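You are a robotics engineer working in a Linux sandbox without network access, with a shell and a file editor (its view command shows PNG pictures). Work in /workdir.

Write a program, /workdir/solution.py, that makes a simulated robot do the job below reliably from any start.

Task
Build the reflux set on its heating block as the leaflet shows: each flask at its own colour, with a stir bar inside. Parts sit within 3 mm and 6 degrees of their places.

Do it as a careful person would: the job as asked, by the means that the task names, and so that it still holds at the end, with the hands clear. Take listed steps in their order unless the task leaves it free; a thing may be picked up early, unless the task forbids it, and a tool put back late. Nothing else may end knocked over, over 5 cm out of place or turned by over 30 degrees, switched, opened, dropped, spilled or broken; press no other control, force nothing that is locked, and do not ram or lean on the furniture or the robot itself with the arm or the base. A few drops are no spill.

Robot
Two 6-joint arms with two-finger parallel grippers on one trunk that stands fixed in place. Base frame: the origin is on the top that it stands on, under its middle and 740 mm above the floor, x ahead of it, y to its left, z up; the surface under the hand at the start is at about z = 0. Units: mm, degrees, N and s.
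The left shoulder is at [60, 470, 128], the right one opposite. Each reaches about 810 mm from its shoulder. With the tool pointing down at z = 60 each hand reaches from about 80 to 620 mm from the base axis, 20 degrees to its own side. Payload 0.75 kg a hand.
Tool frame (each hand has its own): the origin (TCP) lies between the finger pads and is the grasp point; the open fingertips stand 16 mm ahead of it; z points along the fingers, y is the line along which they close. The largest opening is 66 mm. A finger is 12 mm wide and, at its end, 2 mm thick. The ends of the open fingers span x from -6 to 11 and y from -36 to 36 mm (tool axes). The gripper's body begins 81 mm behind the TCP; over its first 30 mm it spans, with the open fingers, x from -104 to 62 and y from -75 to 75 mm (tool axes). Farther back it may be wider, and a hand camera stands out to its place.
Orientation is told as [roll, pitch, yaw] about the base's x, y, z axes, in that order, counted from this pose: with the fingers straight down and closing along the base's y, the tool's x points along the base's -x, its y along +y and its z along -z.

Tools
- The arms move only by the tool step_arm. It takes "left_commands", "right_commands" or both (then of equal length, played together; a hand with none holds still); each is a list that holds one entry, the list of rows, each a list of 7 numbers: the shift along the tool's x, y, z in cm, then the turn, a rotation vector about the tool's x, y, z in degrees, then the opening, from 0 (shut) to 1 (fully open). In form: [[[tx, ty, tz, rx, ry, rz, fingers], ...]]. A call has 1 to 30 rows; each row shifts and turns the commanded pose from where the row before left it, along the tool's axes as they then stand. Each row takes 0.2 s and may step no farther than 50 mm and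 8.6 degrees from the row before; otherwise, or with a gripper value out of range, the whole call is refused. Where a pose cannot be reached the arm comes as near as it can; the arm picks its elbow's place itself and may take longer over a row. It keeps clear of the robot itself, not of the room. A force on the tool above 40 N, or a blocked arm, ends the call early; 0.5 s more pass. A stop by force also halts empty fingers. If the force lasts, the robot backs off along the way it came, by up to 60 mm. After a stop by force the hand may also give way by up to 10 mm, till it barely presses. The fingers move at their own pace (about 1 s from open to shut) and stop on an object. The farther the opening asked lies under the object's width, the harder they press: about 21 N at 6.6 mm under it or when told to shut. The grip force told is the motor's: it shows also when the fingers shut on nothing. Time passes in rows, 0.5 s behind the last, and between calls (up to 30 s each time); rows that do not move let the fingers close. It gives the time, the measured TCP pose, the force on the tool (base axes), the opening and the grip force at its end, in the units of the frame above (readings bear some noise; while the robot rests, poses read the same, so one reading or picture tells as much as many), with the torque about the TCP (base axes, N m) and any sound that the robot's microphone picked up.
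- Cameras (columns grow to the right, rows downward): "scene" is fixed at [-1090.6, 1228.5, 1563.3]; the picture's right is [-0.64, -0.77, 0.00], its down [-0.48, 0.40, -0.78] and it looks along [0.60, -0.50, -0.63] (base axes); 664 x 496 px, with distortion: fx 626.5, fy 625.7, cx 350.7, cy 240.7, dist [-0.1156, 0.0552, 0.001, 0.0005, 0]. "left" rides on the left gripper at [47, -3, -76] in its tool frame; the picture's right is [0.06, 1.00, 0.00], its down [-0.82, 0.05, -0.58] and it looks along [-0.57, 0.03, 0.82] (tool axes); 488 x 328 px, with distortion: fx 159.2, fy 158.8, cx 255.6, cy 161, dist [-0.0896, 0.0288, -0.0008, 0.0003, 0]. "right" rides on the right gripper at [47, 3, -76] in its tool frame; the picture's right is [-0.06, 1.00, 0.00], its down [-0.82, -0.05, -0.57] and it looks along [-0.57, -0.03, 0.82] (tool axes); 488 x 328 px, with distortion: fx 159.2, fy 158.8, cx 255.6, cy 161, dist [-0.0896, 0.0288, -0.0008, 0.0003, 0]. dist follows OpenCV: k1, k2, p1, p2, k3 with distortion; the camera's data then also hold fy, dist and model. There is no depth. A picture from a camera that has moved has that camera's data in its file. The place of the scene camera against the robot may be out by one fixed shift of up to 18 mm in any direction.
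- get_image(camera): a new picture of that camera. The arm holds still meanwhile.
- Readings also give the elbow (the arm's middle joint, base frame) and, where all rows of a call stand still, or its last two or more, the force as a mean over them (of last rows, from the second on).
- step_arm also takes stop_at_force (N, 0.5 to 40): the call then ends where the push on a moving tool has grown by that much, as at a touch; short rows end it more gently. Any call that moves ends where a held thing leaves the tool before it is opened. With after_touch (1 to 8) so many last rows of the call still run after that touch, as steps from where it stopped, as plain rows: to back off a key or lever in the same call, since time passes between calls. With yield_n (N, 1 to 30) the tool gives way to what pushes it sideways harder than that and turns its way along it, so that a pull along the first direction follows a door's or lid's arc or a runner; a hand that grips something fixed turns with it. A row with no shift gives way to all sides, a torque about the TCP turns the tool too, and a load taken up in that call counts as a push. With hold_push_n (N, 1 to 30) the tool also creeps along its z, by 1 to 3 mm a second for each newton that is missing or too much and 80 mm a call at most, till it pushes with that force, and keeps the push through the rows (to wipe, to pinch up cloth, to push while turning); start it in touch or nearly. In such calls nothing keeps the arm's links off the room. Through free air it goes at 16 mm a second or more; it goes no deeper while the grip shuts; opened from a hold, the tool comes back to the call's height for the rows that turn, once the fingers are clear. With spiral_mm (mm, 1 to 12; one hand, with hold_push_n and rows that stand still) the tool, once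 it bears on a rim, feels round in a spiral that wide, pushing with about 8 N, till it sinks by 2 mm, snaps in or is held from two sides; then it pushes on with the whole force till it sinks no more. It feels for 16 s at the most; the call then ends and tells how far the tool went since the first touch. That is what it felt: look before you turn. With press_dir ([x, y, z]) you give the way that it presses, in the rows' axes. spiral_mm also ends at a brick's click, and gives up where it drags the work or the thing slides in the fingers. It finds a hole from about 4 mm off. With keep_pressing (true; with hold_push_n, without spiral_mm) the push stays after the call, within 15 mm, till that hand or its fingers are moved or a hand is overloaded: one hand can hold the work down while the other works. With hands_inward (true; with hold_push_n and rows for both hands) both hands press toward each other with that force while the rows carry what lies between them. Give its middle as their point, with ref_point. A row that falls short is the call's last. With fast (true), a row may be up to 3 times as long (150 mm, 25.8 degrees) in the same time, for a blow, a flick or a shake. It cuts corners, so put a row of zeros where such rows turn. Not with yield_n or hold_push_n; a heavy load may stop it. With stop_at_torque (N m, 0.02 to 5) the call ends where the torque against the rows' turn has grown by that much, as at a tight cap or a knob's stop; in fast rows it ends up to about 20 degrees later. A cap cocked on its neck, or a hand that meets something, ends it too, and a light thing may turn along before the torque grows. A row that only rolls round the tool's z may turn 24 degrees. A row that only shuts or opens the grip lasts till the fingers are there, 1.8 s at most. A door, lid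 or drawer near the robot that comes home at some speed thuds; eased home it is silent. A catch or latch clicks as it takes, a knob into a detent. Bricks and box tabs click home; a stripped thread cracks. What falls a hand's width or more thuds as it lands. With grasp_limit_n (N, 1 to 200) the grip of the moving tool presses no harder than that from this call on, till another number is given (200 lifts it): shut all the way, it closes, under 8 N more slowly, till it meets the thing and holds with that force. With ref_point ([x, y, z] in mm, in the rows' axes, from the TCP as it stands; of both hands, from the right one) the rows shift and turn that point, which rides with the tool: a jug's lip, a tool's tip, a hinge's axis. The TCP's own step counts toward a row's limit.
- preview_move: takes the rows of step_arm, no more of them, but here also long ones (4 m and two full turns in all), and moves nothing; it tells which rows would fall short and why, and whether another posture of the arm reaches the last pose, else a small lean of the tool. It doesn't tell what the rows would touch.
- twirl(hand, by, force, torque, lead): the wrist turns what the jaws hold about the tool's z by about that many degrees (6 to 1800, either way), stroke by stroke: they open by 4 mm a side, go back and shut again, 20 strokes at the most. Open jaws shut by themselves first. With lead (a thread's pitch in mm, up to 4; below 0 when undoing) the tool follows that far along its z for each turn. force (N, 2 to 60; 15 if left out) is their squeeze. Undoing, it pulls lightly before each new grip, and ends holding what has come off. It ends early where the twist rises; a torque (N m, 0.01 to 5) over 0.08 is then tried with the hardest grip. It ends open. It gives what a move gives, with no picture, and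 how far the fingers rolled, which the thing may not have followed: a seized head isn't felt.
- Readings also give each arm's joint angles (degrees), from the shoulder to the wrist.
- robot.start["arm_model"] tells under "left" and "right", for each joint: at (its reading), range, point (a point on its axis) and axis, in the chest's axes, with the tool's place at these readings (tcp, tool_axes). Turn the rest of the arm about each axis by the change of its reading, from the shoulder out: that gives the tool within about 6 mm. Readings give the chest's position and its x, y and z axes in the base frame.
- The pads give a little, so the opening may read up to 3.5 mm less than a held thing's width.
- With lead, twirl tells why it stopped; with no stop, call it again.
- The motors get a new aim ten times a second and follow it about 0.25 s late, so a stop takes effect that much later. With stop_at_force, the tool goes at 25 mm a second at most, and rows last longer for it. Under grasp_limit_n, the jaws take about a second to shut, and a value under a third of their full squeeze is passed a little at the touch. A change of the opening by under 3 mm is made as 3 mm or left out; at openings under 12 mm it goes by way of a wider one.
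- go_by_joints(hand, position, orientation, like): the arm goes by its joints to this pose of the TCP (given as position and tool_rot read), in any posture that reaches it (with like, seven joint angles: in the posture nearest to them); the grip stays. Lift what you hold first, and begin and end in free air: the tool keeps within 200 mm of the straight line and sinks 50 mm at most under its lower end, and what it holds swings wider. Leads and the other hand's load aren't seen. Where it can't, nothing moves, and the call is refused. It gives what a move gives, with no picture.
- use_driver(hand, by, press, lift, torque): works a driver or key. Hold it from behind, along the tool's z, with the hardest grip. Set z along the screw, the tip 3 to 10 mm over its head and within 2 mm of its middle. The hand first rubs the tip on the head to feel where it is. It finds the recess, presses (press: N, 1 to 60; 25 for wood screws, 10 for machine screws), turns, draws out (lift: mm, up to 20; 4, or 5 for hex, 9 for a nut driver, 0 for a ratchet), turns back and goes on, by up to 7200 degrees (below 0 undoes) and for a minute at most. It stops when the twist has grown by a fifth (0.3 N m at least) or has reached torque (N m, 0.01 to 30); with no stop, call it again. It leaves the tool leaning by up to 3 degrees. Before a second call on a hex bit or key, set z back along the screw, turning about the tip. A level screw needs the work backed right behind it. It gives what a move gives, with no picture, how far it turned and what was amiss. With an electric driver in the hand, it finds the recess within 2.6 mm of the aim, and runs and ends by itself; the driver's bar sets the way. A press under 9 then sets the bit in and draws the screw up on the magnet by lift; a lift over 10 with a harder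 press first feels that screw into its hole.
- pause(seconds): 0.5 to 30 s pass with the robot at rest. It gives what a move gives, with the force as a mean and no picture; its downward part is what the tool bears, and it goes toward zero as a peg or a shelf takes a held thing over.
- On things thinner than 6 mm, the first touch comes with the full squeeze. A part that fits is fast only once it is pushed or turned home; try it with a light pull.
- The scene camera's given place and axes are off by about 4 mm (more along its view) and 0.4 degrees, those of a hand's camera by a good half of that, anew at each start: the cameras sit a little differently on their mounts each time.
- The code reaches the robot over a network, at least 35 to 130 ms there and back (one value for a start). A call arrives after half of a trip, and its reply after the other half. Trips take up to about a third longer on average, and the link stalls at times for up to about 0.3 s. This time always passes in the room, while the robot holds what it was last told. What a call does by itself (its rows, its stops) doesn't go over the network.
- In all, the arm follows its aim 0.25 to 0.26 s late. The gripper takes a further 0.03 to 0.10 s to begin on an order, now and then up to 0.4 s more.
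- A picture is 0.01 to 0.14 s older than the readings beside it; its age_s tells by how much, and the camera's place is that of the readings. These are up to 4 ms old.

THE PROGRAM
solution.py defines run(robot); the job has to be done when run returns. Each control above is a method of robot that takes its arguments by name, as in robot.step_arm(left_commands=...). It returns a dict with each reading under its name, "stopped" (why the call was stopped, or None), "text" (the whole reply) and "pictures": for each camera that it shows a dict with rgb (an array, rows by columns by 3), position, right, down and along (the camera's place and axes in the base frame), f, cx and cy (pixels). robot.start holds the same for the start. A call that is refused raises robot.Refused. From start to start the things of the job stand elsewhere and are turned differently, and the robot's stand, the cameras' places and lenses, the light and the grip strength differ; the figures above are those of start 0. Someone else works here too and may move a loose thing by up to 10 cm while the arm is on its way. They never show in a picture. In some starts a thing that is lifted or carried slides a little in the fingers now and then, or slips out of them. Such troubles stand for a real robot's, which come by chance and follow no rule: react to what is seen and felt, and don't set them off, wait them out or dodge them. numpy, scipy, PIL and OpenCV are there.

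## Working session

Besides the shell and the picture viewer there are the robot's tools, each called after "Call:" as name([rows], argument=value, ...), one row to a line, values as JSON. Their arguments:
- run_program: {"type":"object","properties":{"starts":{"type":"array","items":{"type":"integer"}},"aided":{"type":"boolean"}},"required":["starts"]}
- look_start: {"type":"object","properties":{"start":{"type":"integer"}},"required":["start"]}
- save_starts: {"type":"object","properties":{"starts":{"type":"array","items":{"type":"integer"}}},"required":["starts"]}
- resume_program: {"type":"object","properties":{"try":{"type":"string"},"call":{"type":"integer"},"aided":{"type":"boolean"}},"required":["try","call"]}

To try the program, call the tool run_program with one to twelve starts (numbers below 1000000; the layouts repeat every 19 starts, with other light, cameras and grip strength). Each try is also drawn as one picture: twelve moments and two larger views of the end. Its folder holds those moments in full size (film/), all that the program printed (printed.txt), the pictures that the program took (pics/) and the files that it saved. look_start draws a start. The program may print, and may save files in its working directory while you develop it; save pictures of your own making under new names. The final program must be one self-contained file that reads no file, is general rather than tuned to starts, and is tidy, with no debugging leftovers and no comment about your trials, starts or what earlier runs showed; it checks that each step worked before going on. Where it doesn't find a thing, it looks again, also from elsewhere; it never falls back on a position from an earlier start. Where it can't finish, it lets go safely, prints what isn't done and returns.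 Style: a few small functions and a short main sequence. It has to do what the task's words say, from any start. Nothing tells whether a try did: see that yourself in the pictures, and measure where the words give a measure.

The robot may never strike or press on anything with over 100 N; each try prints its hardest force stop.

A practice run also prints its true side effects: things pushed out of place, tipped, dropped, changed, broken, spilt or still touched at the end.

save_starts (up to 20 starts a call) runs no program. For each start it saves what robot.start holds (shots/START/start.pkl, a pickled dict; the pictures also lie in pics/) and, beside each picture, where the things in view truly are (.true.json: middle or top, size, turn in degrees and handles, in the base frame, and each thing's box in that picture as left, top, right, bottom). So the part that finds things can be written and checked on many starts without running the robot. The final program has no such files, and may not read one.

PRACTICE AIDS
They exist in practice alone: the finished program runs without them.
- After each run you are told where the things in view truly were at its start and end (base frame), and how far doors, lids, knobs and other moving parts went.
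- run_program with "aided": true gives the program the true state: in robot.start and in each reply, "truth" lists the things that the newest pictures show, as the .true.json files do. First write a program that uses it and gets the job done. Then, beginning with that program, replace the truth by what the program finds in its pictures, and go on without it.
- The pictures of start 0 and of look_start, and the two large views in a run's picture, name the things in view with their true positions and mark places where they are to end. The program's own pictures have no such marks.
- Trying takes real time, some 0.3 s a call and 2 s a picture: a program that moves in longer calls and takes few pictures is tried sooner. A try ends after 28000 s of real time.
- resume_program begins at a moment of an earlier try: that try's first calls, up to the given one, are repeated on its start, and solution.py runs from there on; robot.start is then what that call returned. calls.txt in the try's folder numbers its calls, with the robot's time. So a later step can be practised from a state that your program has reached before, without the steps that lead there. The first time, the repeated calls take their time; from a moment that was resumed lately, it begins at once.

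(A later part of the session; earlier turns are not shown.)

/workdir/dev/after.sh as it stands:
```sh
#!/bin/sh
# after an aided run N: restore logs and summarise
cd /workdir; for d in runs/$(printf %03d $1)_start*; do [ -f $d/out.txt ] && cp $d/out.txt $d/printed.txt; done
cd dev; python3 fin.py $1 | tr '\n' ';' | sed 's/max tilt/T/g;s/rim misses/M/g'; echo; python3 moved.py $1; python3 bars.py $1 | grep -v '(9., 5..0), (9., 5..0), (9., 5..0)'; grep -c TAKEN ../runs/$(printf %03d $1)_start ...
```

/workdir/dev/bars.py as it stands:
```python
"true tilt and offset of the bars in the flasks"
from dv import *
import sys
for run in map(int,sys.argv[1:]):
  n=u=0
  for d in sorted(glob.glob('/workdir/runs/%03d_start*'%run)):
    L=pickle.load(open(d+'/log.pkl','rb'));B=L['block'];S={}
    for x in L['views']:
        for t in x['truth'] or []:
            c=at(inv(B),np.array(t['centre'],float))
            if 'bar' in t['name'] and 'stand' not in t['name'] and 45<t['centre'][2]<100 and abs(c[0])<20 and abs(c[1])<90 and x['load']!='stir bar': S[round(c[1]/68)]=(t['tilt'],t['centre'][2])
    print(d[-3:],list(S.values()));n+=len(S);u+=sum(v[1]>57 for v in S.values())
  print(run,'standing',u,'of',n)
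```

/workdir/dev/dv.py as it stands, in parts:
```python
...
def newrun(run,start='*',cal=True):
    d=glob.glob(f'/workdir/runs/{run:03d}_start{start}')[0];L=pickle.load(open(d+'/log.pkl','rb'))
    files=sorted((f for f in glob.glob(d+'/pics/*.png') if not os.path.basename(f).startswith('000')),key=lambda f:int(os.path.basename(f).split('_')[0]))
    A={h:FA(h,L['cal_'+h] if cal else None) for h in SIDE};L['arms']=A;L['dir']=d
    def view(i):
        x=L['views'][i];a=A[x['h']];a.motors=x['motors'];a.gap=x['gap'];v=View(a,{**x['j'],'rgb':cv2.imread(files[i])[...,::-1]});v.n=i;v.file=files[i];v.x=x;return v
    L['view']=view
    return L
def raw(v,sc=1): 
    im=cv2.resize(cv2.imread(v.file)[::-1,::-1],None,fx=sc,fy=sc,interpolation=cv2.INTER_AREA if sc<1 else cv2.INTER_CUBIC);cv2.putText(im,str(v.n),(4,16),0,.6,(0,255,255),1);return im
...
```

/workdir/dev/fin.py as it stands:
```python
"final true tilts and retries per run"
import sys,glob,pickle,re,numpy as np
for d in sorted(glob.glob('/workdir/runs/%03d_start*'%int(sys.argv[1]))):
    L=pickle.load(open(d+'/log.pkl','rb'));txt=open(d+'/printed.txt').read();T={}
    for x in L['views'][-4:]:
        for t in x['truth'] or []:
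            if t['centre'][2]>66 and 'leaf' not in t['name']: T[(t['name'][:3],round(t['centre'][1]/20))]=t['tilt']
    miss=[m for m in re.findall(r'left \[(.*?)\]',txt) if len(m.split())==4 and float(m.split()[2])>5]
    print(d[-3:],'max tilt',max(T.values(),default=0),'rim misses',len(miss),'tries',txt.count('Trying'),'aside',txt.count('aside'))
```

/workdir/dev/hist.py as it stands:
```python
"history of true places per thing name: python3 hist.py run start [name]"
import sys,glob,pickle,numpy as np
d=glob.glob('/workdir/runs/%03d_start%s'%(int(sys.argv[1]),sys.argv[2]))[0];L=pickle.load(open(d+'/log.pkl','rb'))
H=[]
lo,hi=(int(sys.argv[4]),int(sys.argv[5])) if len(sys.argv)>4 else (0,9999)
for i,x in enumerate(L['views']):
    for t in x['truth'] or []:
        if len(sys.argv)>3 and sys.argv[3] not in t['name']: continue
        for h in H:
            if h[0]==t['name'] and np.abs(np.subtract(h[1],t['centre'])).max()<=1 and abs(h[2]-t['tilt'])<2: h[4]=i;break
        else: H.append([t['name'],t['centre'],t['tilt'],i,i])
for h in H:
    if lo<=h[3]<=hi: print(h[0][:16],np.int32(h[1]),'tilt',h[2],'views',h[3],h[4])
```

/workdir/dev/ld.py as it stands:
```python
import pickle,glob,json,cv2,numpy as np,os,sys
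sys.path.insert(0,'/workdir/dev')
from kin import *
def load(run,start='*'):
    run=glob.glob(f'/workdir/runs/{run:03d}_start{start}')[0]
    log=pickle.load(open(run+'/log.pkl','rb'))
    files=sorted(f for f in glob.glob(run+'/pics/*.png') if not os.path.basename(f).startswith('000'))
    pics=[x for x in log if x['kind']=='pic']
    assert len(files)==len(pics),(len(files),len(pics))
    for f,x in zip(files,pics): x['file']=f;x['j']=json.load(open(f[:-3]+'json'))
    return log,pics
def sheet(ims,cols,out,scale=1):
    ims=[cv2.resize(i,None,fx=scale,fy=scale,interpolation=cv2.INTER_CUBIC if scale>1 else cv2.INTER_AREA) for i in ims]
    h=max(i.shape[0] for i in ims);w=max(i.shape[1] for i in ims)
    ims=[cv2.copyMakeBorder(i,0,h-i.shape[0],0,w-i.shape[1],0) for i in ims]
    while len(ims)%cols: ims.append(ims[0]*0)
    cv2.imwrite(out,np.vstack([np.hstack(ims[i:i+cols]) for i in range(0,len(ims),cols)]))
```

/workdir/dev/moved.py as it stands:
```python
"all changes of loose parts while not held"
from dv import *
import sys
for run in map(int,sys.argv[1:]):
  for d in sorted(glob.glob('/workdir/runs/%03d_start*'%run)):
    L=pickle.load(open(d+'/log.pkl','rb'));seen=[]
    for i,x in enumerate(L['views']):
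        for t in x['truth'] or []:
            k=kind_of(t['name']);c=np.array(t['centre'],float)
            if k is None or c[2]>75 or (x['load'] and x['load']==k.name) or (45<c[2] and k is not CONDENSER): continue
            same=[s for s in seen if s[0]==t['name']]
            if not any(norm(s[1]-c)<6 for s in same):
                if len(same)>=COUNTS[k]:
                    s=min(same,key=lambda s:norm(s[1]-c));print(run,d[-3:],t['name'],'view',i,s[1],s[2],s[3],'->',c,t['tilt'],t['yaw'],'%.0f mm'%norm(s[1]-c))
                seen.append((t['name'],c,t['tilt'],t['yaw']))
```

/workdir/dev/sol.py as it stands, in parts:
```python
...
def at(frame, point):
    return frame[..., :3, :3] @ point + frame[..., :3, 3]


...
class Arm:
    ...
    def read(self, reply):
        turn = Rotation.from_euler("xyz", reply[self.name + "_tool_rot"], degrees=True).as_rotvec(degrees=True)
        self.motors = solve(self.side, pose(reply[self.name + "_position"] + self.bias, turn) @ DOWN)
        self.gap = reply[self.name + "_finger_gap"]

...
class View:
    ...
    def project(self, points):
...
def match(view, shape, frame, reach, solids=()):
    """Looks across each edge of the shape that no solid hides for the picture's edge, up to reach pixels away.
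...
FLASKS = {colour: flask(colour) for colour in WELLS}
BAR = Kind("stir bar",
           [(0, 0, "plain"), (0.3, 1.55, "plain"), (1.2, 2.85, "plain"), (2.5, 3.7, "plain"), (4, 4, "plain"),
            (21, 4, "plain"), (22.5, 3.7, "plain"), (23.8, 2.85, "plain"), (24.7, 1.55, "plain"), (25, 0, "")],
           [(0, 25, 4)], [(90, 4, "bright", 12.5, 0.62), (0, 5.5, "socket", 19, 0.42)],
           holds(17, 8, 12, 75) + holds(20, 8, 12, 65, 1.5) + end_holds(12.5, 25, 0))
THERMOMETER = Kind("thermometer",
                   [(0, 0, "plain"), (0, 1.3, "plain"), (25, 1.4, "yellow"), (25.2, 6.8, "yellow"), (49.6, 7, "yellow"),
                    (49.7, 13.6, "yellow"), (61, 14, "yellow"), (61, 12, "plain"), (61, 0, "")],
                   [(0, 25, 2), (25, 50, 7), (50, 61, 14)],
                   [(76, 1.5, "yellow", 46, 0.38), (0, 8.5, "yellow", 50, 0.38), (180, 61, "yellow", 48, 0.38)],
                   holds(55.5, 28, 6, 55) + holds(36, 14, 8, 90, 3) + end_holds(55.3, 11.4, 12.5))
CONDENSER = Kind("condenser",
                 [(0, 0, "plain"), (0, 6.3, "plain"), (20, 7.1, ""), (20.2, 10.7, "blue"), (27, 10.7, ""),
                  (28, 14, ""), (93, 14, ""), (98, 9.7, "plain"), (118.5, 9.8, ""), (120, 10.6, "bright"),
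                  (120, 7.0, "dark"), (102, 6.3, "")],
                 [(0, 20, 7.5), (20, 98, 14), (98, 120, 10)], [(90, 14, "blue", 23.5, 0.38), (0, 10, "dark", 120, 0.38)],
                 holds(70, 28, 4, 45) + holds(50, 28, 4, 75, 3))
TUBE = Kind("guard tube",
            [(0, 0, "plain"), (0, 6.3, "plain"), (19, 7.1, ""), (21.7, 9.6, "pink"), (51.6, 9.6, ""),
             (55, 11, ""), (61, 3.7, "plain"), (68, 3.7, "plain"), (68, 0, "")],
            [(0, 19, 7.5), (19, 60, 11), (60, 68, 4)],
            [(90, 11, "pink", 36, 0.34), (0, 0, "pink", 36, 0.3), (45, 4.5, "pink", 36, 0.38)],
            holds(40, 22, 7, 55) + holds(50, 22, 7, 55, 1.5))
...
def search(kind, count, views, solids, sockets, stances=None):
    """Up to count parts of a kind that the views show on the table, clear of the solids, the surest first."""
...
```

Call:
run_program(starts=[305,306,307,308,309,310,311,312,313,314,315,316], aided=true)

```text
start 305: the program ran to its end; ended at 1221 s after 748 calls; force stops 0; side effects: none; picture: runs/025_start305/film.png
truly, at the start (base frame, mm): red-banded flask middle [291.0, 271.0, 34.0], turned -98.0 degrees; short stir bar middle [309.0, 381.0, 4.0], turned 142.0 degrees; air condenser middle [284.0, -149.0, 70.0], turned -86.0 degrees; guard tube middle [72.0, -187.0, 34.0], turned 175.0 degrees; blue-banded flask middle [251.0, 366.0, 34.0], turned 98.0 degrees; short stir bar middle [12.0, 222.0, 4.0], turned -33.0 degrees; air condenser middle [288.0, -204.0, 70.0], turned -86.0 degrees; guard tube middle [320.0, -355.0, 34.0], turned -111.0 degrees; green-banded flask middle [395.0, 138.0, 34.0], turned -158.0 degrees; short stir bar middle [225.0, 216.0, 4.0], turned -98.0 degrees; air condenser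 middle [291.0, -259.0, 70.0], turned -86.0 degrees; guard tube middle [60.0, -257.0, 34.0], turned 18.0 degrees; dial thermometer middle [387.0, -105.0, 8.0], turned -156.0 degrees; condenser stand middle [288.0, -204.0, 15.0], turned -86.0 degrees; guard tube stand middle [168.0, -240.0, 17.0], turned -90.0 degrees; reflux leaflet middle [557.0, 55.0, 133.0], turned -90.0 degrees
truly, at the end (base frame, mm): red-banded flask middle [207.0, 131.0, 81.0], turned -97.0 degrees; air condenser middle [207.0, 131.0, 155.0], turned -11.0 degrees; guard tube middle [208.0, 63.0, 229.0], turned -139.0 degrees; blue-banded flask middle [208.0, 63.0, 81.0], turned 118.0 degrees; air condenser middle [209.0, -5.0, 155.0], turned -28.0 degrees; guard tube middle [207.0, 131.0, 229.0], turned -133.0 degrees; green-banded flask middle [209.0, -5.0, 81.0], turned 176.0 degrees; air condenser middle [208.0, 63.0, 155.0], turned -107.0 degrees; guard tube middle [209.0, -5.0, 229.0], turned -61.0 degrees; dial thermometer middle [208.0, -58.0, 69.0], turned 141.0 degrees; stir bar stand middle [158.0, 300.0, 7.0], turned -90.0 degrees; guard tube stand middle [168.0, -240.0, 17.0], turned -90.0 degrees; condenser stand middle [287.0, -205.0, 15.0], turned -87.0 degrees
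The reflux set is built.
 END t 1221.0 real 797

start 306: the program ran to its end; ended at 1201 s after 748 calls; force stops 0; side effects: none; picture: runs/025_start306/film.png
truly, at the start (base frame, mm): red-banded flask middle [362.0, 335.0, 34.0], turned -96.0 degrees; short stir bar middle [258.0, 390.0, 18.0], turned -90.0 degrees; air condenser middle [469.0, -59.0, 70.0], turned -111.0 degrees; guard tube middle [212.0, -252.0, 34.0], turned -54.0 degrees; blue-banded flask middle [438.0, 425.0, 34.0], turned -60.0 degrees; short stir bar middle [113.0, 282.0, 4.0], turned -174.0 degrees; air condenser middle [449.0, -110.0, 70.0], turned -111.0 degrees; guard tube middle [475.0, 91.0, 34.0], turned -42.0 degrees; green-banded flask middle [473.0, 174.0, 34.0], turned 73.0 degrees; short stir bar middle [156.0, 120.0, 4.0], turned 110.0 degrees; air condenser middle [429.0, -162.0, 70.0], turned -111.0 degrees; guard tube middle [241.0, -144.0, 34.0], turned 93.0 degrees; dial thermometer middle [381.0, -88.0, 9.0], turned 1.0 degrees; guard tube stand middle [286.0, -241.0, 17.0], turned -84.0 degrees; condenser stand middle [449.0, -110.0, 15.0], turned -111.0 degrees; stir bar stand middle [258.0, 350.0, 7.0], turned -90.0 degrees
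truly, at the end (base frame, mm): red-banded flask middle [307.0, 179.0, 81.0], turned -99.0 degrees; air condenser middle [309.0, 45.0, 155.0], turned -84.0 degrees; guard tube middle [309.0, 113.0, 229.0], turned 41.0 degrees; blue-banded flask middle [309.0, 113.0, 81.0], turned -136.0 degrees; air condenser middle [309.0, 113.0, 155.0], turned -79.0 degrees; guard tube middle [309.0, 45.0, 229.0], turned -7.0 degrees; green-banded flask middle [309.0, 45.0, 81.0], turned 52.0 degrees; air condenser middle [307.0, 179.0, 155.0], turned -152.0 degrees; guard tube middle [307.0, 179.0, 229.0], turned -150.0 degrees; dial thermometer middle [308.0, -8.0, 69.0], turned 64.0 degrees; stir bar stand middle [257.0, 350.0, 7.0], turned -89.0 degrees; guard tube stand middle [286.0, -241.0, 17.0], turned -84.0 degrees
The reflux set is built.
 END t 1201.1 real 806

start 307: the program ran to its end; ended at 1212 s after 792 calls; force stops 0; side effects: none; picture: runs/025_start307/film.png
truly, at the start (base frame, mm): red-banded flask middle [452.0, 269.0, 34.0], turned -56.0 degrees; short stir bar middle [137.0, 324.0, 4.0], turned -168.0 degrees; air condenser middle [419.0, -150.0, 70.0], turned -121.0 degrees; guard tube middle [352.0, -327.0, 34.0], turned -28.0 degrees; blue-banded flask middle [375.0, 370.0, 34.0], turned -124.0 degrees; short stir bar middle [388.0, 234.0, 4.0], turned -89.0 degrees; air condenser middle [390.0, -197.0, 70.0], turned -121.0 degrees; guard tube middle [240.0, -306.0, 34.0], turned 110.0 degrees; green-banded flask middle [372.0, 300.0, 34.0], turned -74.0 degrees; short stir bar middle [202.0, 231.0, 4.0], turned 25.0 degrees; air condenser middle [362.0, -245.0, 70.0], turned -121.0 degrees; guard tube middle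 [439.0, -36.0, 34.0], turned 134.0 degrees; dial thermometer middle [198.0, -103.0, 9.0], turned -85.0 degrees; guard tube stand middle [268.0, -190.0, 17.0], turned -90.0 degrees; condenser stand middle [390.0, -197.0, 15.0], turned -121.0 degrees; reflux leaflet middle [609.0, 42.0, 133.0], turned -87.0 degrees
truly, at the end (base frame, mm): red-banded flask middle [308.0, 181.0, 81.0], turned -83.0 degrees; air condenser middle [308.0, 181.0, 155.0], turned 5.0 degrees; guard tube middle [308.0, 181.0, 229.0], turned 114.0 degrees; blue-banded flask middle [309.0, 111.0, 81.0], turned -122.0 degrees; air condenser middle [309.0, 112.0, 155.0], turned -19.0 degrees; guard tube middle [308.0, 45.0, 229.0], turned -109.0 degrees; green-banded flask middle [308.0, 45.0, 81.0], turned -85.0 degrees; air condenser middle [308.0, 45.0, 155.0], turned -158.0 degrees; guard tube middle [309.0, 112.0, 229.0], turned 121.0 degrees; dial thermometer middle [308.0, -8.0, 69.0], turned 163.0 degrees; stir bar stand middle [258.0, 350.0, 7.0], turned -90.0 degrees; guard tube stand middle [268.0, -190.0, 17.0], turned -90.0 degrees; condenser stand middle [390.0, -197.0, 15.0], turned -121.0 degrees
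The reflux set is built.
 END t 1212.1 real 790

start 308: the program ran to its end; ended at 2959 s after 1843 calls; force stops 0; side effects: none; picture: runs/025_start308/film.png
truly, at the start (base frame, mm): red-banded flask middle [438.0, 252.0, 34.0], turned -133.0 degrees; short stir bar middle [273.0, 441.0, 4.0], turned -135.0 degrees; air condenser middle [434.0, -134.0, 70.0], turned -88.0 degrees; guard tube middle [173.0, -282.0, 34.0], turned 162.0 degrees; blue-banded flask middle [375.0, 392.0, 34.0], turned 144.0 degrees; short stir bar middle [147.0, 347.0, 4.0], turned 174.0 degrees; air condenser middle [437.0, -189.0, 70.0], turned -88.0 degrees; guard tube middle [473.0, -13.0, 34.0], turned 149.0 degrees; green-banded flask middle [360.0, 318.0, 34.0], turned -64.0 degrees; short stir bar middle [295.0, 278.0, 4.0], turned 101.0 degrees; air condenser middle [439.0, -244.0, 70.0], turned -88.0 degrees; guard tube middle [265.0, -65.0, 34.0], turned 43.0 degrees; dial thermometer middle [302.0, -378.0, 9.0], turned -164.0 degrees; guard tube stand middle [330.0, -229.0, 17.0], turned -85.0 degrees; condenser stand middle [437.0, -189.0, 15.0], turned -88.0 degrees; stir bar stand middle [258.0, 350.0, 7.0], turned -90.0 degrees
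truly, at the end (base frame, mm): red-banded flask middle [309.0, 179.0, 81.0], turned -161.0 degrees; air condenser middle [434.0, -134.0, 70.0], turned -88.0 degrees; guard tube middle [173.0, -282.0, 34.0], turned 162.0 degrees; blue-banded flask middle [309.0, 112.0, 81.0], turned 68.0 degrees; air condenser middle [437.0, -189.0, 70.0], turned -88.0 degrees; guard tube middle [473.0, -13.0, 34.0], turned 149.0 degrees; green-banded flask middle [308.0, 44.0, 81.0], turned -154.0 degrees; air condenser middle [439.0, -244.0, 70.0], turned -88.0 degrees; guard tube middle [265.0, -65.0, 34.0], turned 43.0 degrees; dial thermometer middle [287.0, 26.0, 70.0], turned -163.0 degrees; stir bar stand middle [258.0, 350.0, 7.0], turned -90.0 degrees; guard tube stand middle [330.0, -229.0, 17.0], turned -85.0 degrees; condenser stand middle [437.0, -189.0, 15.0], turned -88.0 degrees
Trying again, since the thermometer is not seen in its place.
 Trying again, since no thermometer was found.
 Trying again, since no thermometer was found.
 Trying again, since no thermometer was found.
 Trying again, since no thermometer was found.
 Trying again, since no thermometer was found.
 Trying again, since no thermometer was found.
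 Trying again, since no thermometer was found.
 Trying again, since no thermometer was found.
 Stopped, since a thermometer could not be built in.
 Not built in: 1 x thermometer, 3 x condenser, 3 x guard tube.
 END t 2958.9 real 1498

start 309: the program ran to its end; ended at 1185 s after 760 calls; force stops 0; side effects: none; picture: runs/025_start309/film.png
truly, at the start (base frame, mm): red-banded flask middle [412.0, 257.0, 34.0], turned 36.0 degrees; short stir bar middle [118.0, 286.0, 4.0], turned 135.0 degrees; air condenser middle [445.0, -66.0, 70.0], turned -95.0 degrees; guard tube middle [408.0, 95.0, 34.0], turned -105.0 degrees; blue-banded flask middle [369.0, 488.0, 34.0], turned 58.0 degrees; short stir bar middle [79.0, 265.0, 4.0], turned -114.0 degrees; air condenser middle [441.0, -121.0, 70.0], turned -95.0 degrees; guard tube middle [172.0, -232.0, 34.0], turned -164.0 degrees; green-banded flask middle [337.0, 269.0, 34.0], turned 151.0 degrees; short stir bar middle [67.0, 184.0, 4.0], turned 142.0 degrees; air condenser middle [437.0, -176.0, 70.0], turned -95.0 degrees; guard tube middle [224.0, -69.0, 34.0], turned -115.0 degrees; dial thermometer middle [304.0, -333.0, 9.0], turned -142.0 degrees; guard tube stand middle [326.0, -193.0, 17.0], turned -102.0 degrees; condenser stand middle [441.0, -121.0, 15.0], turned -95.0 degrees; stir bar stand middle [258.0, 350.0, 7.0], turned -90.0 degrees
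truly, at the end (base frame, mm): red-banded flask middle [308.0, 179.0, 81.0], turned 20.0 degrees; air condenser middle [308.0, 111.0, 155.0], turned -35.0 degrees; guard tube middle [309.0, 111.0, 229.0], turned -104.0 degrees; blue-banded flask middle [308.0, 111.0, 81.0], turned -44.0 degrees; short stir bar middle [314.0, 38.0, 54.0], turned -81.0 degrees; air condenser middle [309.0, 45.0, 155.0], turned -73.0 degrees; guard tube middle [308.0, 179.0, 229.0], turned -70.0 degrees; green-banded flask middle [309.0, 45.0, 81.0], turned -175.0 degrees; air condenser middle [308.0, 179.0, 155.0], turned -128.0 degrees; guard tube middle [309.0, 45.0, 229.0], turned -92.0 degrees; dial thermometer middle [308.0, -8.0, 69.0], turned 163.0 degrees; stir bar stand middle [258.0, 350.0, 7.0], turned -90.0 degrees; guard tube stand middle [326.0, -193.0, 17.0], turned -102.0 degrees
The reflux set is built.
 END t 1184.7 real 782

start 310: the program ran to its end; ended at 1233 s after 792 calls; force stops 0; side effects: none; picture: runs/025_start310/film.png
truly, at the start (base frame, mm): red-banded flask middle [325.0, 372.0, 34.0], turned -98.0 degrees; short stir bar middle [216.0, 366.0, 4.0], turned -21.0 degrees; air condenser middle [318.0, -169.0, 70.0], turned -95.0 degrees; guard tube middle [398.0, -279.0, 34.0], turned -104.0 degrees; blue-banded flask middle [366.0, 293.0, 34.0], turned 74.0 degrees; short stir bar middle [117.0, 223.0, 18.0], turned -94.0 degrees; air condenser middle [314.0, -224.0, 70.0], turned -95.0 degrees; guard tube middle [129.0, -322.0, 34.0], turned 139.0 degrees; green-banded flask middle [290.0, 259.0, 34.0], turned 73.0 degrees; short stir bar middle [237.0, 230.0, 4.0], turned -48.0 degrees; air condenser middle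 [310.0, -279.0, 70.0], turned -95.0 degrees; guard tube middle [343.0, -52.0, 34.0], turned 150.0 degrees; dial thermometer middle [401.0, -197.0, 9.0], turned 147.0 degrees; condenser stand middle [314.0, -224.0, 15.0], turned -95.0 degrees; guard tube stand middle [218.0, -240.0, 17.0], turned -90.0 degrees; reflux leaflet middle [529.0, 116.0, 133.0], turned -97.0 degrees
truly, at the end (base frame, mm): red-banded flask middle [258.0, 130.0, 81.0], turned -87.0 degrees; air condenser middle [258.0, 131.0, 155.0], turned -3.0 degrees; guard tube middle [258.0, 130.0, 229.0], turned 19.0 degrees; blue-banded flask middle [258.0, 63.0, 81.0], turned 65.0 degrees; air condenser middle [258.0, 63.0, 155.0], turned -3.0 degrees; guard tube middle [258.0, 63.0, 229.0], turned 53.0 degrees; green-banded flask middle [257.0, -5.0, 81.0], turned 101.0 degrees; air condenser middle [257.0, -5.0, 155.0], turned -120.0 degrees; guard tube middle [257.0, -5.0, 229.0], turned 109.0 degrees; dial thermometer middle [258.0, -58.0, 69.0], turned 111.0 degrees; guard tube stand middle [218.0, -240.0, 17.0], turned -90.0 degrees; condenser stand middle [313.0, -224.0, 15.0], turned -95.0 degrees; stir bar stand middle [117.0, 224.0, 7.0], turned -94.0 degrees
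The reflux set is built.
 END t 1233.3 real 821

start 311: the program ran to its end; ended at 2298 s after 1491 calls; force stops 0; side effects: none; picture: runs/025_start311/film.png
truly, at the start (base frame, mm): red-banded flask middle [402.0, 303.0, 34.0], turned -85.0 degrees; short stir bar middle [150.0, 351.0, 4.0], turned 23.0 degrees; air condenser middle [362.0, -209.0, 70.0], turned -79.0 degrees; guard tube middle [182.0, -242.0, 34.0], turned -40.0 degrees; blue-banded flask middle [231.0, 397.0, 34.0], turned 96.0 degrees; short stir bar middle [168.0, 214.0, 18.0], turned -72.0 degrees; air condenser middle [373.0, -263.0, 70.0], turned -79.0 degrees; guard tube middle [278.0, -156.0, 34.0], turned 159.0 degrees; green-banded flask middle [414.0, 156.0, 34.0], turned 34.0 degrees; short stir bar middle [412.0, 79.0, 4.0], turned -33.0 degrees; air condenser middle [383.0, -317.0, 70.0], turned -79.0 degrees; guard tube middle [448.0, -223.0, 34.0], turned 163.0 degrees; dial thermometer middle [484.0, -175.0, 9.0], turned -89.0 degrees; condenser stand middle [373.0, -263.0, 15.0], turned -79.0 degrees; guard tube stand middle [268.0, -290.0, 17.0], turned -90.0 degrees; stir bar stand middle [168.0, 214.0, 7.0], turned -72.0 degrees
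truly, at the end (base frame, mm): red-banded flask middle [308.0, 79.0, 81.0], turned -91.0 degrees; short stir bar middle [299.0, 13.0, 54.0], turned -34.0 degrees; air condenser middle [362.0, -209.0, 70.0], turned -79.0 degrees; guard tube middle [182.0, -242.0, 34.0], turned -40.0 degrees; blue-banded flask middle [308.0, 12.0, 81.0], turned 127.0 degrees; air condenser middle [373.0, -263.0, 70.0], turned -79.0 degrees; guard tube middle [278.0, -156.0, 34.0], turned 159.0 degrees; green-banded flask middle [309.0, -57.0, 81.0], turned -10.0 degrees; short stir bar middle [303.0, 76.0, 54.0], turned -12.0 degrees; air condenser middle [383.0, -317.0, 70.0], turned -79.0 degrees; guard tube middle [448.0, -223.0, 34.0], turned 163.0 degrees; dial thermometer middle [484.0, -175.0, 9.0], turned -89.0 degrees; guard tube stand middle [268.0, -290.0, 17.0], turned -90.0 degrees; condenser stand middle [373.0, -263.0, 15.0], turned -79.0 degrees; stir bar stand middle [168.0, 215.0, 7.0], turned -72.0 degrees
Trying again, since the stir bar is not seen in the flask.
 Trying again, since the stir bar is no longer where it was.
 Trying again, since no stir bar was found.
 Trying again, since no stir bar was found.
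 Trying again, since no stir bar was found.
 Trying again, since no stir bar was found.
 Trying again, since the right hand cannot look there.
 Trying again, since the left hand cannot look there.
 Trying again, since the right hand cannot look there.
 Trying again, since the left hand cannot look there.
 Stopped, since a stir bar could not be built in.
 Not built in: 1 x thermometer, 3 x condenser, 3 x guard tube, 1 x stir bar.
 END t 2297.6 real 1263

start 312: the program ran to its end; ended at 1235 s after 781 calls; force stops 0; side effects: none; picture: runs/025_start312/film.png
truly, at the start (base frame, mm): red-banded flask middle [360.0, 284.0, 34.0], turned -63.0 degrees; short stir bar middle [219.0, 329.0, 4.0], turned -176.0 degrees; air condenser middle [258.0, -169.0, 70.0], turned -78.0 degrees; guard tube middle [-38.0, -134.0, 11.0], turned 104.0 degrees; blue-banded flask middle [278.0, 342.0, 34.0], turned -85.0 degrees; short stir bar middle [236.0, 215.0, 4.0], turned -123.0 degrees; air condenser middle [270.0, -223.0, 70.0], turned -78.0 degrees; guard tube middle [339.0, -66.0, 34.0], turned 33.0 degrees; green-banded flask middle [368.0, 90.0, 34.0], turned -119.0 degrees; short stir bar middle [75.0, 198.0, 4.0], turned -168.0 degrees; air condenser middle [281.0, -277.0, 70.0], turned -78.0 degrees; guard tube middle [350.0, -166.0, 34.0], turned 2.0 degrees; dial thermometer middle [323.0, -346.0, 9.0], turned -12.0 degrees; condenser stand middle [270.0, -223.0, 15.0], turned -78.0 degrees; reflux leaflet middle [546.0, 1.0, 133.0], turned -86.0 degrees; guard tube stand middle [54.0, -200.0, 17.0], turned -76.0 degrees
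truly, at the end (base frame, mm): red-banded flask middle [209.0, 131.0, 81.0], turned -84.0 degrees; air condenser middle [209.0, 131.0, 155.0], turned 12.0 degrees; guard tube middle [207.0, -6.0, 229.0], turned -129.0 degrees; blue-banded flask middle [209.0, 63.0, 81.0], turned 177.0 degrees; air condenser middle [207.0, -5.0, 155.0], turned -22.0 degrees; guard tube middle [209.0, 63.0, 229.0], turned 33.0 degrees; green-banded flask middle [207.0, -6.0, 81.0], turned -142.0 degrees; air condenser middle [209.0, 63.0, 155.0], turned -105.0 degrees; guard tube middle [209.0, 131.0, 229.0], turned 0.0 degrees; dial thermometer middle [208.0, -58.0, 69.0], turned 143.0 degrees; condenser stand middle [270.0, -224.0, 15.0], turned -78.0 degrees; guard tube stand middle [54.0, -200.0, 17.0], turned -76.0 degrees
The reflux set is built.
 END t 1235.0 real 813

start 313: the program ran to its end; ended at 1172 s after 754 calls; force stops 0; side effects: none; picture: runs/025_start313/film.png
truly, at the start (base frame, mm): red-banded flask middle [322.0, 360.0, 34.0], turned 18.0 degrees; short stir bar middle [251.0, 409.0, 4.0], turned -176.0 degrees; air condenser middle [431.0, -79.0, 70.0], turned -107.0 degrees; guard tube middle [365.0, 75.0, 34.0], turned 107.0 degrees; blue-banded flask middle [440.0, 383.0, 34.0], turned 84.0 degrees; short stir bar middle [298.0, 294.0, 4.0], turned -56.0 degrees; air condenser middle [416.0, -132.0, 70.0], turned -107.0 degrees; guard tube middle [178.0, -376.0, 34.0], turned -61.0 degrees; green-banded flask middle [360.0, 234.0, 34.0], turned 23.0 degrees; short stir bar middle [301.0, 230.0, 4.0], turned -31.0 degrees; air condenser middle [400.0, -185.0, 70.0], turned -107.0 degrees; guard tube middle [146.0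, -140.0, 34.0], turned 62.0 degrees; dial thermometer middle [238.0, -390.0, 8.0], turned -91.0 degrees; condenser stand middle [416.0, -132.0, 15.0], turned -107.0 degrees; guard tube stand middle [218.0, -240.0, 17.0], turned -90.0 degrees; stir bar stand middle [208.0, 300.0, 7.0], turned -90.0 degrees
truly, at the end (base frame, mm): red-banded flask middle [258.0, 130.0, 81.0], turned 23.0 degrees; short stir bar middle [253.0, -5.0, 54.0], turned -37.0 degrees; air condenser middle [257.0, -5.0, 155.0], turned -87.0 degrees; guard tube middle [259.0, 130.0, 229.0], turned 100.0 degrees; blue-banded flask middle [259.0, 62.0, 81.0], turned 5.0 degrees; air condenser middle [259.0, 62.0, 155.0], turned -85.0 degrees; guard tube middle [257.0, -5.0, 229.0], turned -103.0 degrees; green-banded flask middle [257.0, -5.0, 81.0], turned 38.0 degrees; air condenser middle [258.0, 130.0, 155.0], turned -45.0 degrees; guard tube middle [259.0, 62.0, 229.0], turned 93.0 degrees; dial thermometer middle [258.0, -58.0, 69.0], turned 178.0 degrees; stir bar stand middle [208.0, 300.0, 7.0], turned -90.0 degrees; guard tube stand middle [218.0, -240.0, 17.0], turned -90.0 degrees; condenser stand middle [416.0, -132.0, 15.0], turned -107.0 degrees
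The reflux set is built.
 END t 1171.8 real 777

start 314: the program ran to its end; ended at 1243 s after 753 calls; force stops 0; side effects: none; picture: runs/025_start314/film.png
truly, at the start (base frame, mm): red-banded flask middle [336.0, 317.0, 34.0], turned 175.0 degrees; short stir bar middle [166.0, 190.0, 4.0], turned -47.0 degrees; air condenser middle [368.0, -263.0, 70.0], turned -65.0 degrees; guard tube middle [410.0, 79.0, 34.0], turned -55.0 degrees; blue-banded flask middle [538.0, 321.0, 34.0], turned -145.0 degrees; short stir bar middle [185.0, 314.0, 4.0], turned 37.0 degrees; air condenser middle [391.0, -313.0, 70.0], turned -65.0 degrees; guard tube middle [400.0, -58.0, 34.0], turned -11.0 degrees; green-banded flask middle [505.0, 192.0, 34.0], turned -170.0 degrees; short stir bar middle [419.0, 125.0, 4.0], turned 93.0 degrees; air condenser middle [414.0, -363.0, 70.0], turned -65.0 degrees; guard tube middle [67.0, -259.0, 34.0], turned -5.0 degrees; dial thermometer middle [98.0, -115.0, 9.0], turned 2.0 degrees; guard tube stand middle [140.0, -175.0, 17.0], turned -120.0 degrees; condenser stand middle [391.0, -313.0, 15.0], turned -65.0 degrees; stir bar stand middle [258.0, 250.0, 7.0], turned -90.0 degrees
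truly, at the end (base frame, mm): red-banded flask middle [307.0, 80.0, 81.0], turned -166.0 degrees; air condenser middle [309.0, 12.0, 155.0], turned 10.0 degrees; guard tube middle [307.0, 79.0, 229.0], turned -70.0 degrees; blue-banded flask middle [309.0, 12.0, 81.0], turned -177.0 degrees; short stir bar middle [307.0, -59.0, 54.0], turned 16.0 degrees; air condenser middle [308.0, -56.0, 155.0], turned -50.0 degrees; guard tube middle [308.0, -56.0, 229.0], turned -6.0 degrees; green-banded flask middle [308.0, -56.0, 81.0], turned 160.0 degrees; air condenser middle [307.0, 79.0, 155.0], turned -52.0 degrees; guard tube middle [309.0, 12.0, 229.0], turned -124.0 degrees; dial thermometer middle [308.0, -108.0, 69.0], turned -153.0 degrees; condenser stand middle [391.0, -313.0, 15.0], turned -65.0 degrees; stir bar stand middle [258.0, 250.0, 7.0], turned -90.0 degrees; guard tube stand middle [140.0, -175.0, 17.0], turned -120.0 degrees
The reflux set is built.
 END t 1242.7 real 808

start 315: the program ran to its end; ended at 1290 s after 783 calls; force stops 0; side effects: none; picture: runs/025_start315/film.png
truly, at the start (base frame, mm): red-banded flask middle [479.0, 283.0, 34.0], turned -118.0 degrees; short stir bar middle [146.0, 282.0, 4.0], turned -85.0 degrees; air condenser middle [374.0, -104.0, 70.0], turned -102.0 degrees; guard tube middle [451.0, 43.0, 34.0], turned 114.0 degrees; blue-banded flask middle [266.0, 486.0, 34.0], turned -55.0 degrees; short stir bar middle [75.0, 272.0, 4.0], turned -16.0 degrees; air condenser middle [362.0, -158.0, 70.0], turned -102.0 degrees; guard tube middle [105.0, -70.0, 11.0], turned 96.0 degrees; green-banded flask middle [407.0, 239.0, 34.0], turned 91.0 degrees; short stir bar middle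 [186.0, 238.0, 4.0], turned 118.0 degrees; air condenser middle [351.0, -211.0, 70.0], turned -102.0 degrees; guard tube middle [272.0, -307.0, 34.0], turned -23.0 degrees; dial thermometer middle [454.0, -215.0, 8.0], turned 7.0 degrees; condenser stand middle [362.0, -158.0, 15.0], turned -102.0 degrees; guard tube stand middle [168.0, -148.0, 17.0], turned -99.0 degrees; stir bar stand middle [258.0, 350.0, 7.0], turned -90.0 degrees
truly, at the end (base frame, mm): red-banded flask middle [307.0, 180.0, 81.0], turned -158.0 degrees; air condenser middle [307.0, 179.0, 155.0], turned -178.0 degrees; guard tube middle [307.0, 180.0, 229.0], turned 93.0 degrees; blue-banded flask middle [309.0, 112.0, 81.0], turned 165.0 degrees; air condenser middle [309.0, 45.0, 155.0], turned -46.0 degrees; guard tube middle [309.0, 45.0, 229.0], turned 8.0 degrees; green-banded flask middle [309.0, 45.0, 81.0], turned 52.0 degrees; air condenser middle [309.0, 112.0, 155.0], turned -127.0 degrees; guard tube middle [309.0, 112.0, 229.0], turned 84.0 degrees; dial thermometer middle [308.0, -8.0, 69.0], turned 141.0 degrees; stir bar stand middle [258.0, 350.0, 7.0], turned -90.0 degrees; condenser stand middle [362.0, -158.0, 15.0], turned -102.0 degrees; guard tube stand middle [168.0, -148.0, 17.0], turned -99.0 degrees
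The reflux set is built.
 END t 1290.3 real 824

start 316: the program ran to its end; ended at 1195 s after 754 calls; force stops 0; side effects: none; picture: runs/025_start316/film.png
truly, at the start (base frame, mm): red-banded flask middle [347.0, 339.0, 34.0], turned -96.0 degrees; short stir bar middle [402.0, 435.0, 4.0], turned 117.0 degrees; air condenser middle [393.0, -112.0, 70.0], turned -94.0 degrees; guard tube middle [426.0, -39.0, 34.0], turned -98.0 degrees; blue-banded flask middle [308.0, 513.0, 34.0], turned -42.0 degrees; short stir bar middle [114.0, 305.0, 4.0], turned 50.0 degrees; air condenser middle [389.0, -167.0, 70.0], turned -94.0 degrees; guard tube middle [315.0, -193.0, 34.0], turned 25.0 degrees; green-banded flask middle [426.0, 206.0, 34.0], turned -25.0 degrees; short stir bar middle [99.0, 207.0, 4.0], turned 42.0 degrees; air condenser middle [385.0, -222.0, 70.0], turned -94.0 degrees; guard tube middle [461.0, -144.0, 34.0], turned -62.0 degrees; dial thermometer middle [212.0, -291.0, 39.0], turned 164.0 degrees; condenser stand middle [389.0, -167.0, 15.0], turned -94.0 degrees; guard tube stand middle [163.0, -207.0, 17.0], turned -62.0 degrees; stir bar stand middle [258.0, 350.0, 7.0], turned -90.0 degrees
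truly, at the end (base frame, mm): air condenser middle [307.0, 181.0, 155.0], turned 12.0 degrees; guard tube middle [308.0, 44.0, 229.0], turned -90.0 degrees; air condenser middle [309.0, 113.0, 155.0], turned -5.0 degrees; guard tube middle [307.0, 182.0, 229.0], turned 151.0 degrees; green-banded flask middle [309.0, 45.0, 81.0], turned -44.0 degrees; air condenser middle [308.0, 45.0, 155.0], turned -107.0 degrees; guard tube middle [309.0, 113.0, 229.0], turned 14.0 degrees; dial thermometer middle [308.0, -7.0, 69.0], turned 125.0 degrees; stir bar stand middle [258.0, 350.0, 7.0], turned -90.0 degrees; guard tube stand middle [163.0, -207.0, 17.0], turned -62.0 degrees; condenser stand middle [389.0, -167.0, 15.0], turned -94.0 degrees; reflux leaflet middle [605.0, 224.0, 133.0], turned -99.0 degrees
The reflux set is built.
 END t 1194.7 real 787
```

```bash
cd /workdir; dev/after.sh 25; echo; awk '/^[0-9]+ thermometer/,/Trying/' runs/025_start308/printed.txt | cut -c1-170; cd dev; python3 hist.py 25 308 therm | head -40
```

```text
305 T 0 M 0 tries 0 aside 0;306 T 0 M 1 tries 0 aside 0;307 T 0 M 4 tries 0 aside 0;308 T 84 M 0 tries 9 aside 0;309 T 0 M 1 tries 0 aside 0;310 T 0 M 4 tries 0 aside 0;311 T 0 M 0 tries 10 aside 1;312 T 0 M 2 tries 0 aside 0;313 T 0 M 1 tries 0 aside 0;314 T 0 M 0 tries 0 aside 0;315 T 0 M 4 tries 0 aside 0;316 T 0 M 2 tries 0 aside 0;
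25 311 short stir bar view 227 [150. 351.   4.] 90 23.0 -> [279. 350.   4.] 90 -90.0 129 mm
307 [(145, 61.0), (161, 62.0), (90, 54.0)]
309 [(90, 54.0), (31, 61.0), (90, 54.0)]
310 [(92, 54.0), (150, 62.0), (92, 54.0)]
311 [(92, 54.0), (90, 54.0)]
25 standing 4 of 35
305:0 306:0 307:1 308:0 309:0 310:0 311:0 312:0 313:0 314:0 315:0 316:0 
701 thermometer right [ 299.   -375.23    7.97] view 132 call 411
   measure 0.58 moved [0.99 0.16 1.36]
   grasp 3.8 w 28/42 lean 75 [ 0.02 -0.04 -1.  ] view 134
   last 0.78 err [ 0.2  -1.4  -0.62] [0.1  0.48 0.21] gap 26.2
   grip1 0.73 [-0.3  -0.79  1.84] -1.3
   place 0.4 [-0.17  0.95 -0.27] [  45.   18.  110.  100.   53. -127.] view 136
   host 0.54 moved [0.23 1.95 0.96] side 0.87 off [-0.43 -1.66 -0.81] from [-89.16 146.98  40.08]
   grip2 0.17 [-1.71 -0.06  5.93] -3.6 slid 0.27 [ 0.84 -0.1   7.73] 2.2
   left [ -1.73   0.07 -10.71   0.  ]
   inspect 0.20 foot [ -2.88   1.51 -11.94] tilt 1.2
Trying again, since the thermometer is not seen in its place.
dial thermometer [ 302 -378    9] tilt 77 views 0 134
dial thermometer [ 302 -379   44] tilt 77 views 135 135
dial thermometer [278  12 120] tilt 54 views 136 136
dial thermometer [320  21 125] tilt 55 views 137 137
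dial thermometer [304  26 132] tilt 59 views 138 140
dial thermometer [299  26  90] tilt 109 views 141 141
dial thermometer [287  26  70] tilt 84 views 142 804
```

```bash
cd /workdir && awk '/^[0-9]+ stir bar/,0' runs/025_start311/printed.txt | cut -c1-150 | head -70; cd dev; python3 hist.py 25 311 "short stir" | head -40
```

```text
477 stir bar left [412.03  75.92   4.09] view 104 call 294
   measure 1.00 moved [-0.04 -0.08 -0.75]
   grasp 4.1 w 8/34 lean 85 [-0.05 -0.08 -1.  ] view 106
   last 1.00 err [-0.21 -0.06 -0.81] [-0.23  0.04 -0.31] gap 6.4
   place 2.5 [ 1.   -0.   -0.09] [ 85.  23. 109. -89.  83. 131.] view 107
   host 0.46 moved [-0.28 -0.22 -0.09] side 0.85 off [ 0.08  0.69 -0.35] from [-117.9  -177.98   37.09]
   grip2 0.55 [-0.64 -0.76  0.6 ] 1.7 slid 0.60 [-0.43 -0.81 -1.03] 5.5
   left [-0.09  1.35 -1.3   0.  ]
   shade 0.29 share 0.89
545 stir bar left [168.13 211.97  16.62] view 114 call 333
   measure 0.81 moved [ 0.81  0.13 -0.28]
   grasp 7.7 w 8/34 lean 25 [ 0.14  0.39 -0.91] view 116
   last 0.75 err [-0.42  0.18 -0.42] [-0.31 -0.    0.13] gap 6.2
   place 0.4 [ 0.4  -0.14 -0.91] [ 70.  21.  75. -20.  69.  55.] view 117
   host 0.65 moved [-0.02  0.15 -0.18] side 0.80 off [-0.02  1.22  0.14] from [-137.07 -172.19   -5.4 ]
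   grip2 0.85 [ 0.08  0.14 -0.11] 0.6
   left [-0.05  1.2  -0.56  0.  ]
   shade 0.58 share 0.80
   shade 0.60 share 0.85
   shade 0.81 share 0.83
   shade 0.48 share 0.76
   shade 0.44 share 0.80
Trying again, since the stir bar is not seen in the flask.
  loose stir bar [ 282.67 -196.06   -0.83] 90 0.67
910 stir bar left [150.96 348.84   4.72] view 224 call 578
   measure 1.00 moved [-0.07  0.08 -1.84]
   grasp 30.7 w 8/34 lean 105 [-0.1   0.24 -0.97] view 226
   last 1.00 err [-0.55 -0.02 -1.05] [-0.09 -0.13  0.38] gap 6.7
   aside [280. 350.   4.] [ 0.26 -0.   -0.97]
962 stir bar left [280.79 348.37   3.6 ] view 227 call 603
   measure 0.98 moved [-0.58 -0.39  0.03]
   grasp 3.6 w 8/34 lean 85 [-0.08  0.   -1.  ] view 229
   last 1.00 err [-0.34 -2.03 -0.31] [ 0.13 -0.11  0.01] gap 6.4
   place 2.7 [ 0.94 -0.34 -0.09] [  83.   23.  109. -104.   67.  134.] view 230
   host 0.47 moved [0.15 0.41 0.12] side 0.86 off [-0.16  0.51  0.2 ] from [-119.72 -179.95   51.2 ]
   grip2 0.68 [-0.84 -0.06  0.43] -1.1
   left [0.39 0.73 0.15 0.  ]
   shade 0.20 share 0.74
1023 stir bar right [ 282.67 -196.06   -0.83] view 237 call 640
   measure 0.49 moved [-2.59 -1.55 -0.38]
   again 0.49 moved [-2.59 -1.55 -0.38]
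Trying again, since the stir bar is no longer where it was.
Trying again, since no stir bar was found.
Trying again, since no stir bar was found.
Trying again, since no stir bar was found.
Trying again, since no stir bar was found.
  loose stir bar [-66.46 -15.56   2.18] 90 0.66
2289 stir bar right [-66.46 -15.56   2.18] view 647 call 1490
Trying again, since the right hand cannot look there.
2289 stir bar left [-66.46 -15.56   2.18] view 647 call 1490
Trying again, since the left hand cannot look there.
2298 stir bar right [-66.46 -15.56   2.18] view 647 call 1491
Trying again, since the right hand cannot look there.
2298 stir bar left [-66.46 -15.56   2.18] view 647 call 1491
Trying again, since the left hand cannot look there.
Stopped, since a stir bar could not be built in.
Not built in: 1 x thermometer, 3 x condenser, 3 x guard tube, 1 x stir bar.
short stir bar [150 351   4] tilt 90 views 0 226
short stir bar [168 214  18] tilt 0 views 0 116
short stir bar [412  79   4] tilt 90 views 0 106
short stir bar [309  78 158] tilt 180 views 107 107
short stir bar [311  80 160] tilt 179 views 108 108
short stir bar [307  80 155] tilt 180 views 109 111
short stir bar [310  81 123] tilt 172 views 112 112
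short stir bar [303  76  54] tilt 92 views 113 646
short stir bar [307  12 154] tilt 1 views 117 117
short stir bar [307  10 157] tilt 0 views 118 121
short stir bar [310  11 123] tilt 10 views 122 122
short stir bar [312   4  54] tilt 92 views 123 235
short stir bar [279 350   4] tilt 90 views 227 229
short stir bar [309  11 151] tilt 179 views 230 230
short stir bar [308  11 153] tilt 180 views 231 231
short stir bar [310  11 156] tilt 179 views 232 234
short stir bar [309  11 124] tilt 169 views 235 235
short stir bar [299  13  54] tilt 90 views 236 646
short stir bar [310   7  54] tilt 90 views 236 646
```

```bash
cd /workdir/dev && python3 - <<'E'
from dv import *
L=newrun(25,311);KINDS={k.name:k for k in [*FLASKS.values(),BAR,THERMOMETER,CONDENSER,TUBE]}
F=dict(L['built'])['blue flask'];ims=[]
for i in range(123,128):
    v=L['view'](i);u=v.project(at(F,60*Z)[None])[0].astype(int)
    im=cv2.imread(v.file)[u[1]-28:u[1]+28,u[0]-28:u[0]+28][::-1,::-1];ims.append(cv2.resize(im,(240,240),interpolation=cv2.INTER_CUBIC))
    print(i,(v.camera[:3,3]-at(F,68*Z)).round())
L=newrun(25,308)
row=[raw(L['view'](i),400/488) for i in (135,138,139)]
cv2.imwrite('/tmp/a.png',np.vstack([np.hstack(ims),np.hstack(row)]))
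t0,t1=L['views'][134]['t'],L['views'][137]['t']
print([(round(m[1]),m[-1]) for m in L['moves'] if t0<m[1]<t1 and m[0]=='right'])
E
```

```text
123 [  5.  -3. 126.]
124 [ -3. -19. 127.]
125 [ 25.  -6. 125.]
126 [ 10.  11. 121.]
127 [-15.  -1. 124.]
[(727, 42.2), (729, 42.2), (730, 42.2), (732, 26.2), (734, 26.2), (736, 26.6), (739, 26.6), (740, 26.6), (744, 26.6)]
```

View /tmp/a.png

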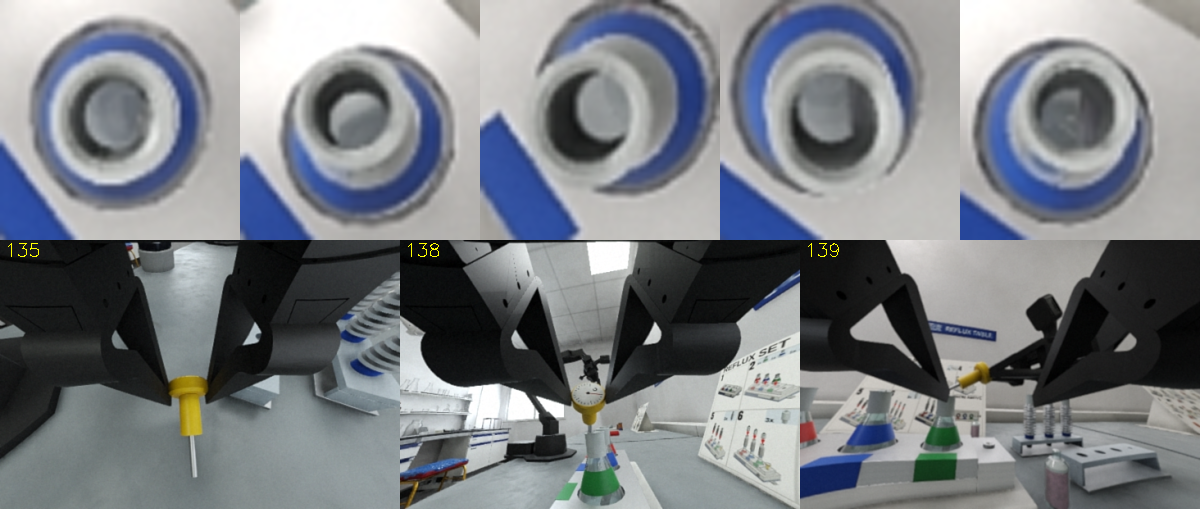

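```bash
cd /workdir/dev && python3 - <<'E'
import glob,re,numpy as np,collections
S=collections.defaultdict(list);Z=collections.defaultdict(list);SH=[]
for run in (18,19,21,24,25):
  for d in sorted(glob.glob('/workdir/runs/%03d_start*'%run)):
    for blk in re.split(r'\n(?=\d+ [a-z])',open(d+'/printed.txt').read()):
        m=re.match(r'\d+ ([a-z ]+) (left|right)',blk)
        if not m: continue
        k=m.group(1).split()[-1]
        for n,s,rest in re.findall(r'grip(\d) ([\d.]+)(.*)',blk):
            s=float(s)
            if 'TAKEN' in rest: s=float(re.search(r'slid ([\d.]+)',rest).group(1))
            S[k,n].append((s,d[-3:]))
        for l in re.findall(r'left \[(.*?)\]',blk):
            if len(l.split())==4: Z[k].append((float(l.split()[2]),d[-3:]))
        sh=[float(x) for x in re.findall(r'shade ([\d.]+)',blk)]
        if sh: SH.append((len(sh),min(sh),d[-3:]))
for k in sorted(S): v=sorted(S[k]);print(k,len(v),v[:5],'median',v[len(v)//2][0])
for k in Z: print(k,sorted(Z[k])[:5])
print(collections.Counter(s[0] for s in SH));print(sorted(SH,key=lambda s:-s[1])[:14])
E
grep -n "no side view" ../runs/02[145]*/printed.txt ../runs/019*/printed.txt | wc -l
```

```text
('bar', '2') 193 [(0.25, '236'), (0.28, '284'), (0.33, '305'), (0.38, '312'), (0.4, '279')] median 0.74
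('condenser', '1') 176 [(0.33, '285'), (0.38, '307'), (0.4, '312'), (0.44, '261'), (0.46, '302')] median 0.8
('condenser', '2') 191 [(0.35, '235'), (0.36, '258'), (0.36, '292'), (0.37, '305'), (0.4, '249')] median 0.7
('flask', '1') 187 [(0.25, '284'), (0.43, '301'), (0.6, '244'), (0.63, '285'), (0.64, '295')] median 0.78
('flask', '2') 204 [(0.62, '258'), (0.62, '302'), (0.63, '295'), (0.63, '298'), (0.64, '235')] median 0.77
('thermometer', '1') 57 [(0.44, '300'), (0.47, '297'), (0.48, '278'), (0.49, '252'), (0.5, '240')] median 0.68
('thermometer', '2') 101 [(0.17, '308'), (0.46, '295'), (0.47, '255'), (0.5, '294'), (0.5, '300')] median 0.62
('tube', '1') 171 [(0.3, '261'), (0.31, '295'), (0.37, '285'), (0.37, '295'), (0.38, '288')] median 0.57
('tube', '2') 170 [(0.42, '278'), (0.42, '296'), (0.43, '231'), (0.44, '249'), (0.44, '287')] median 0.61
flask [(-1.76, '296'), (-1.76, '315'), (-1.69, '246'), (-1.62, '294'), (-1.54, '278')]
bar [(-3.12, '245'), (-3.05, '258'), (-1.93, '284'), (-1.85, '255'), (-1.7, '264')]
thermometer [(-10.71, '308'), (-0.81, '279'), (-0.33, '241'), (0.02, '251'), (0.13, '296')]
condenser [(-2.38, '295'), (-2.36, '312'), (-1.96, '292'), (-1.49, '296'), (-1.26, '291')]
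tube [(-2.15, '248'), (-1.31, '315'), (-1.28, '299'), (-1.13, '243'), (-1.12, '253')]
Counter({1: 169, 3: 5, 5: 4, 4: 2, 2: 1})
[(5, 0.62, '230'), (5, 0.57, '244'), (5, 0.44, '311'), (1, 0.39, '309'), (1, 0.37, '236'), (1, 0.37, '285'), (1, 0.37, '295'), (1, 0.37, '313'), (1, 0.36, '293'), (1, 0.36, '297'), (1, 0.35, '230'), (1, 0.35, '258'), (1, 0.34, '231'), (2, 0.34, '263')]
5
```

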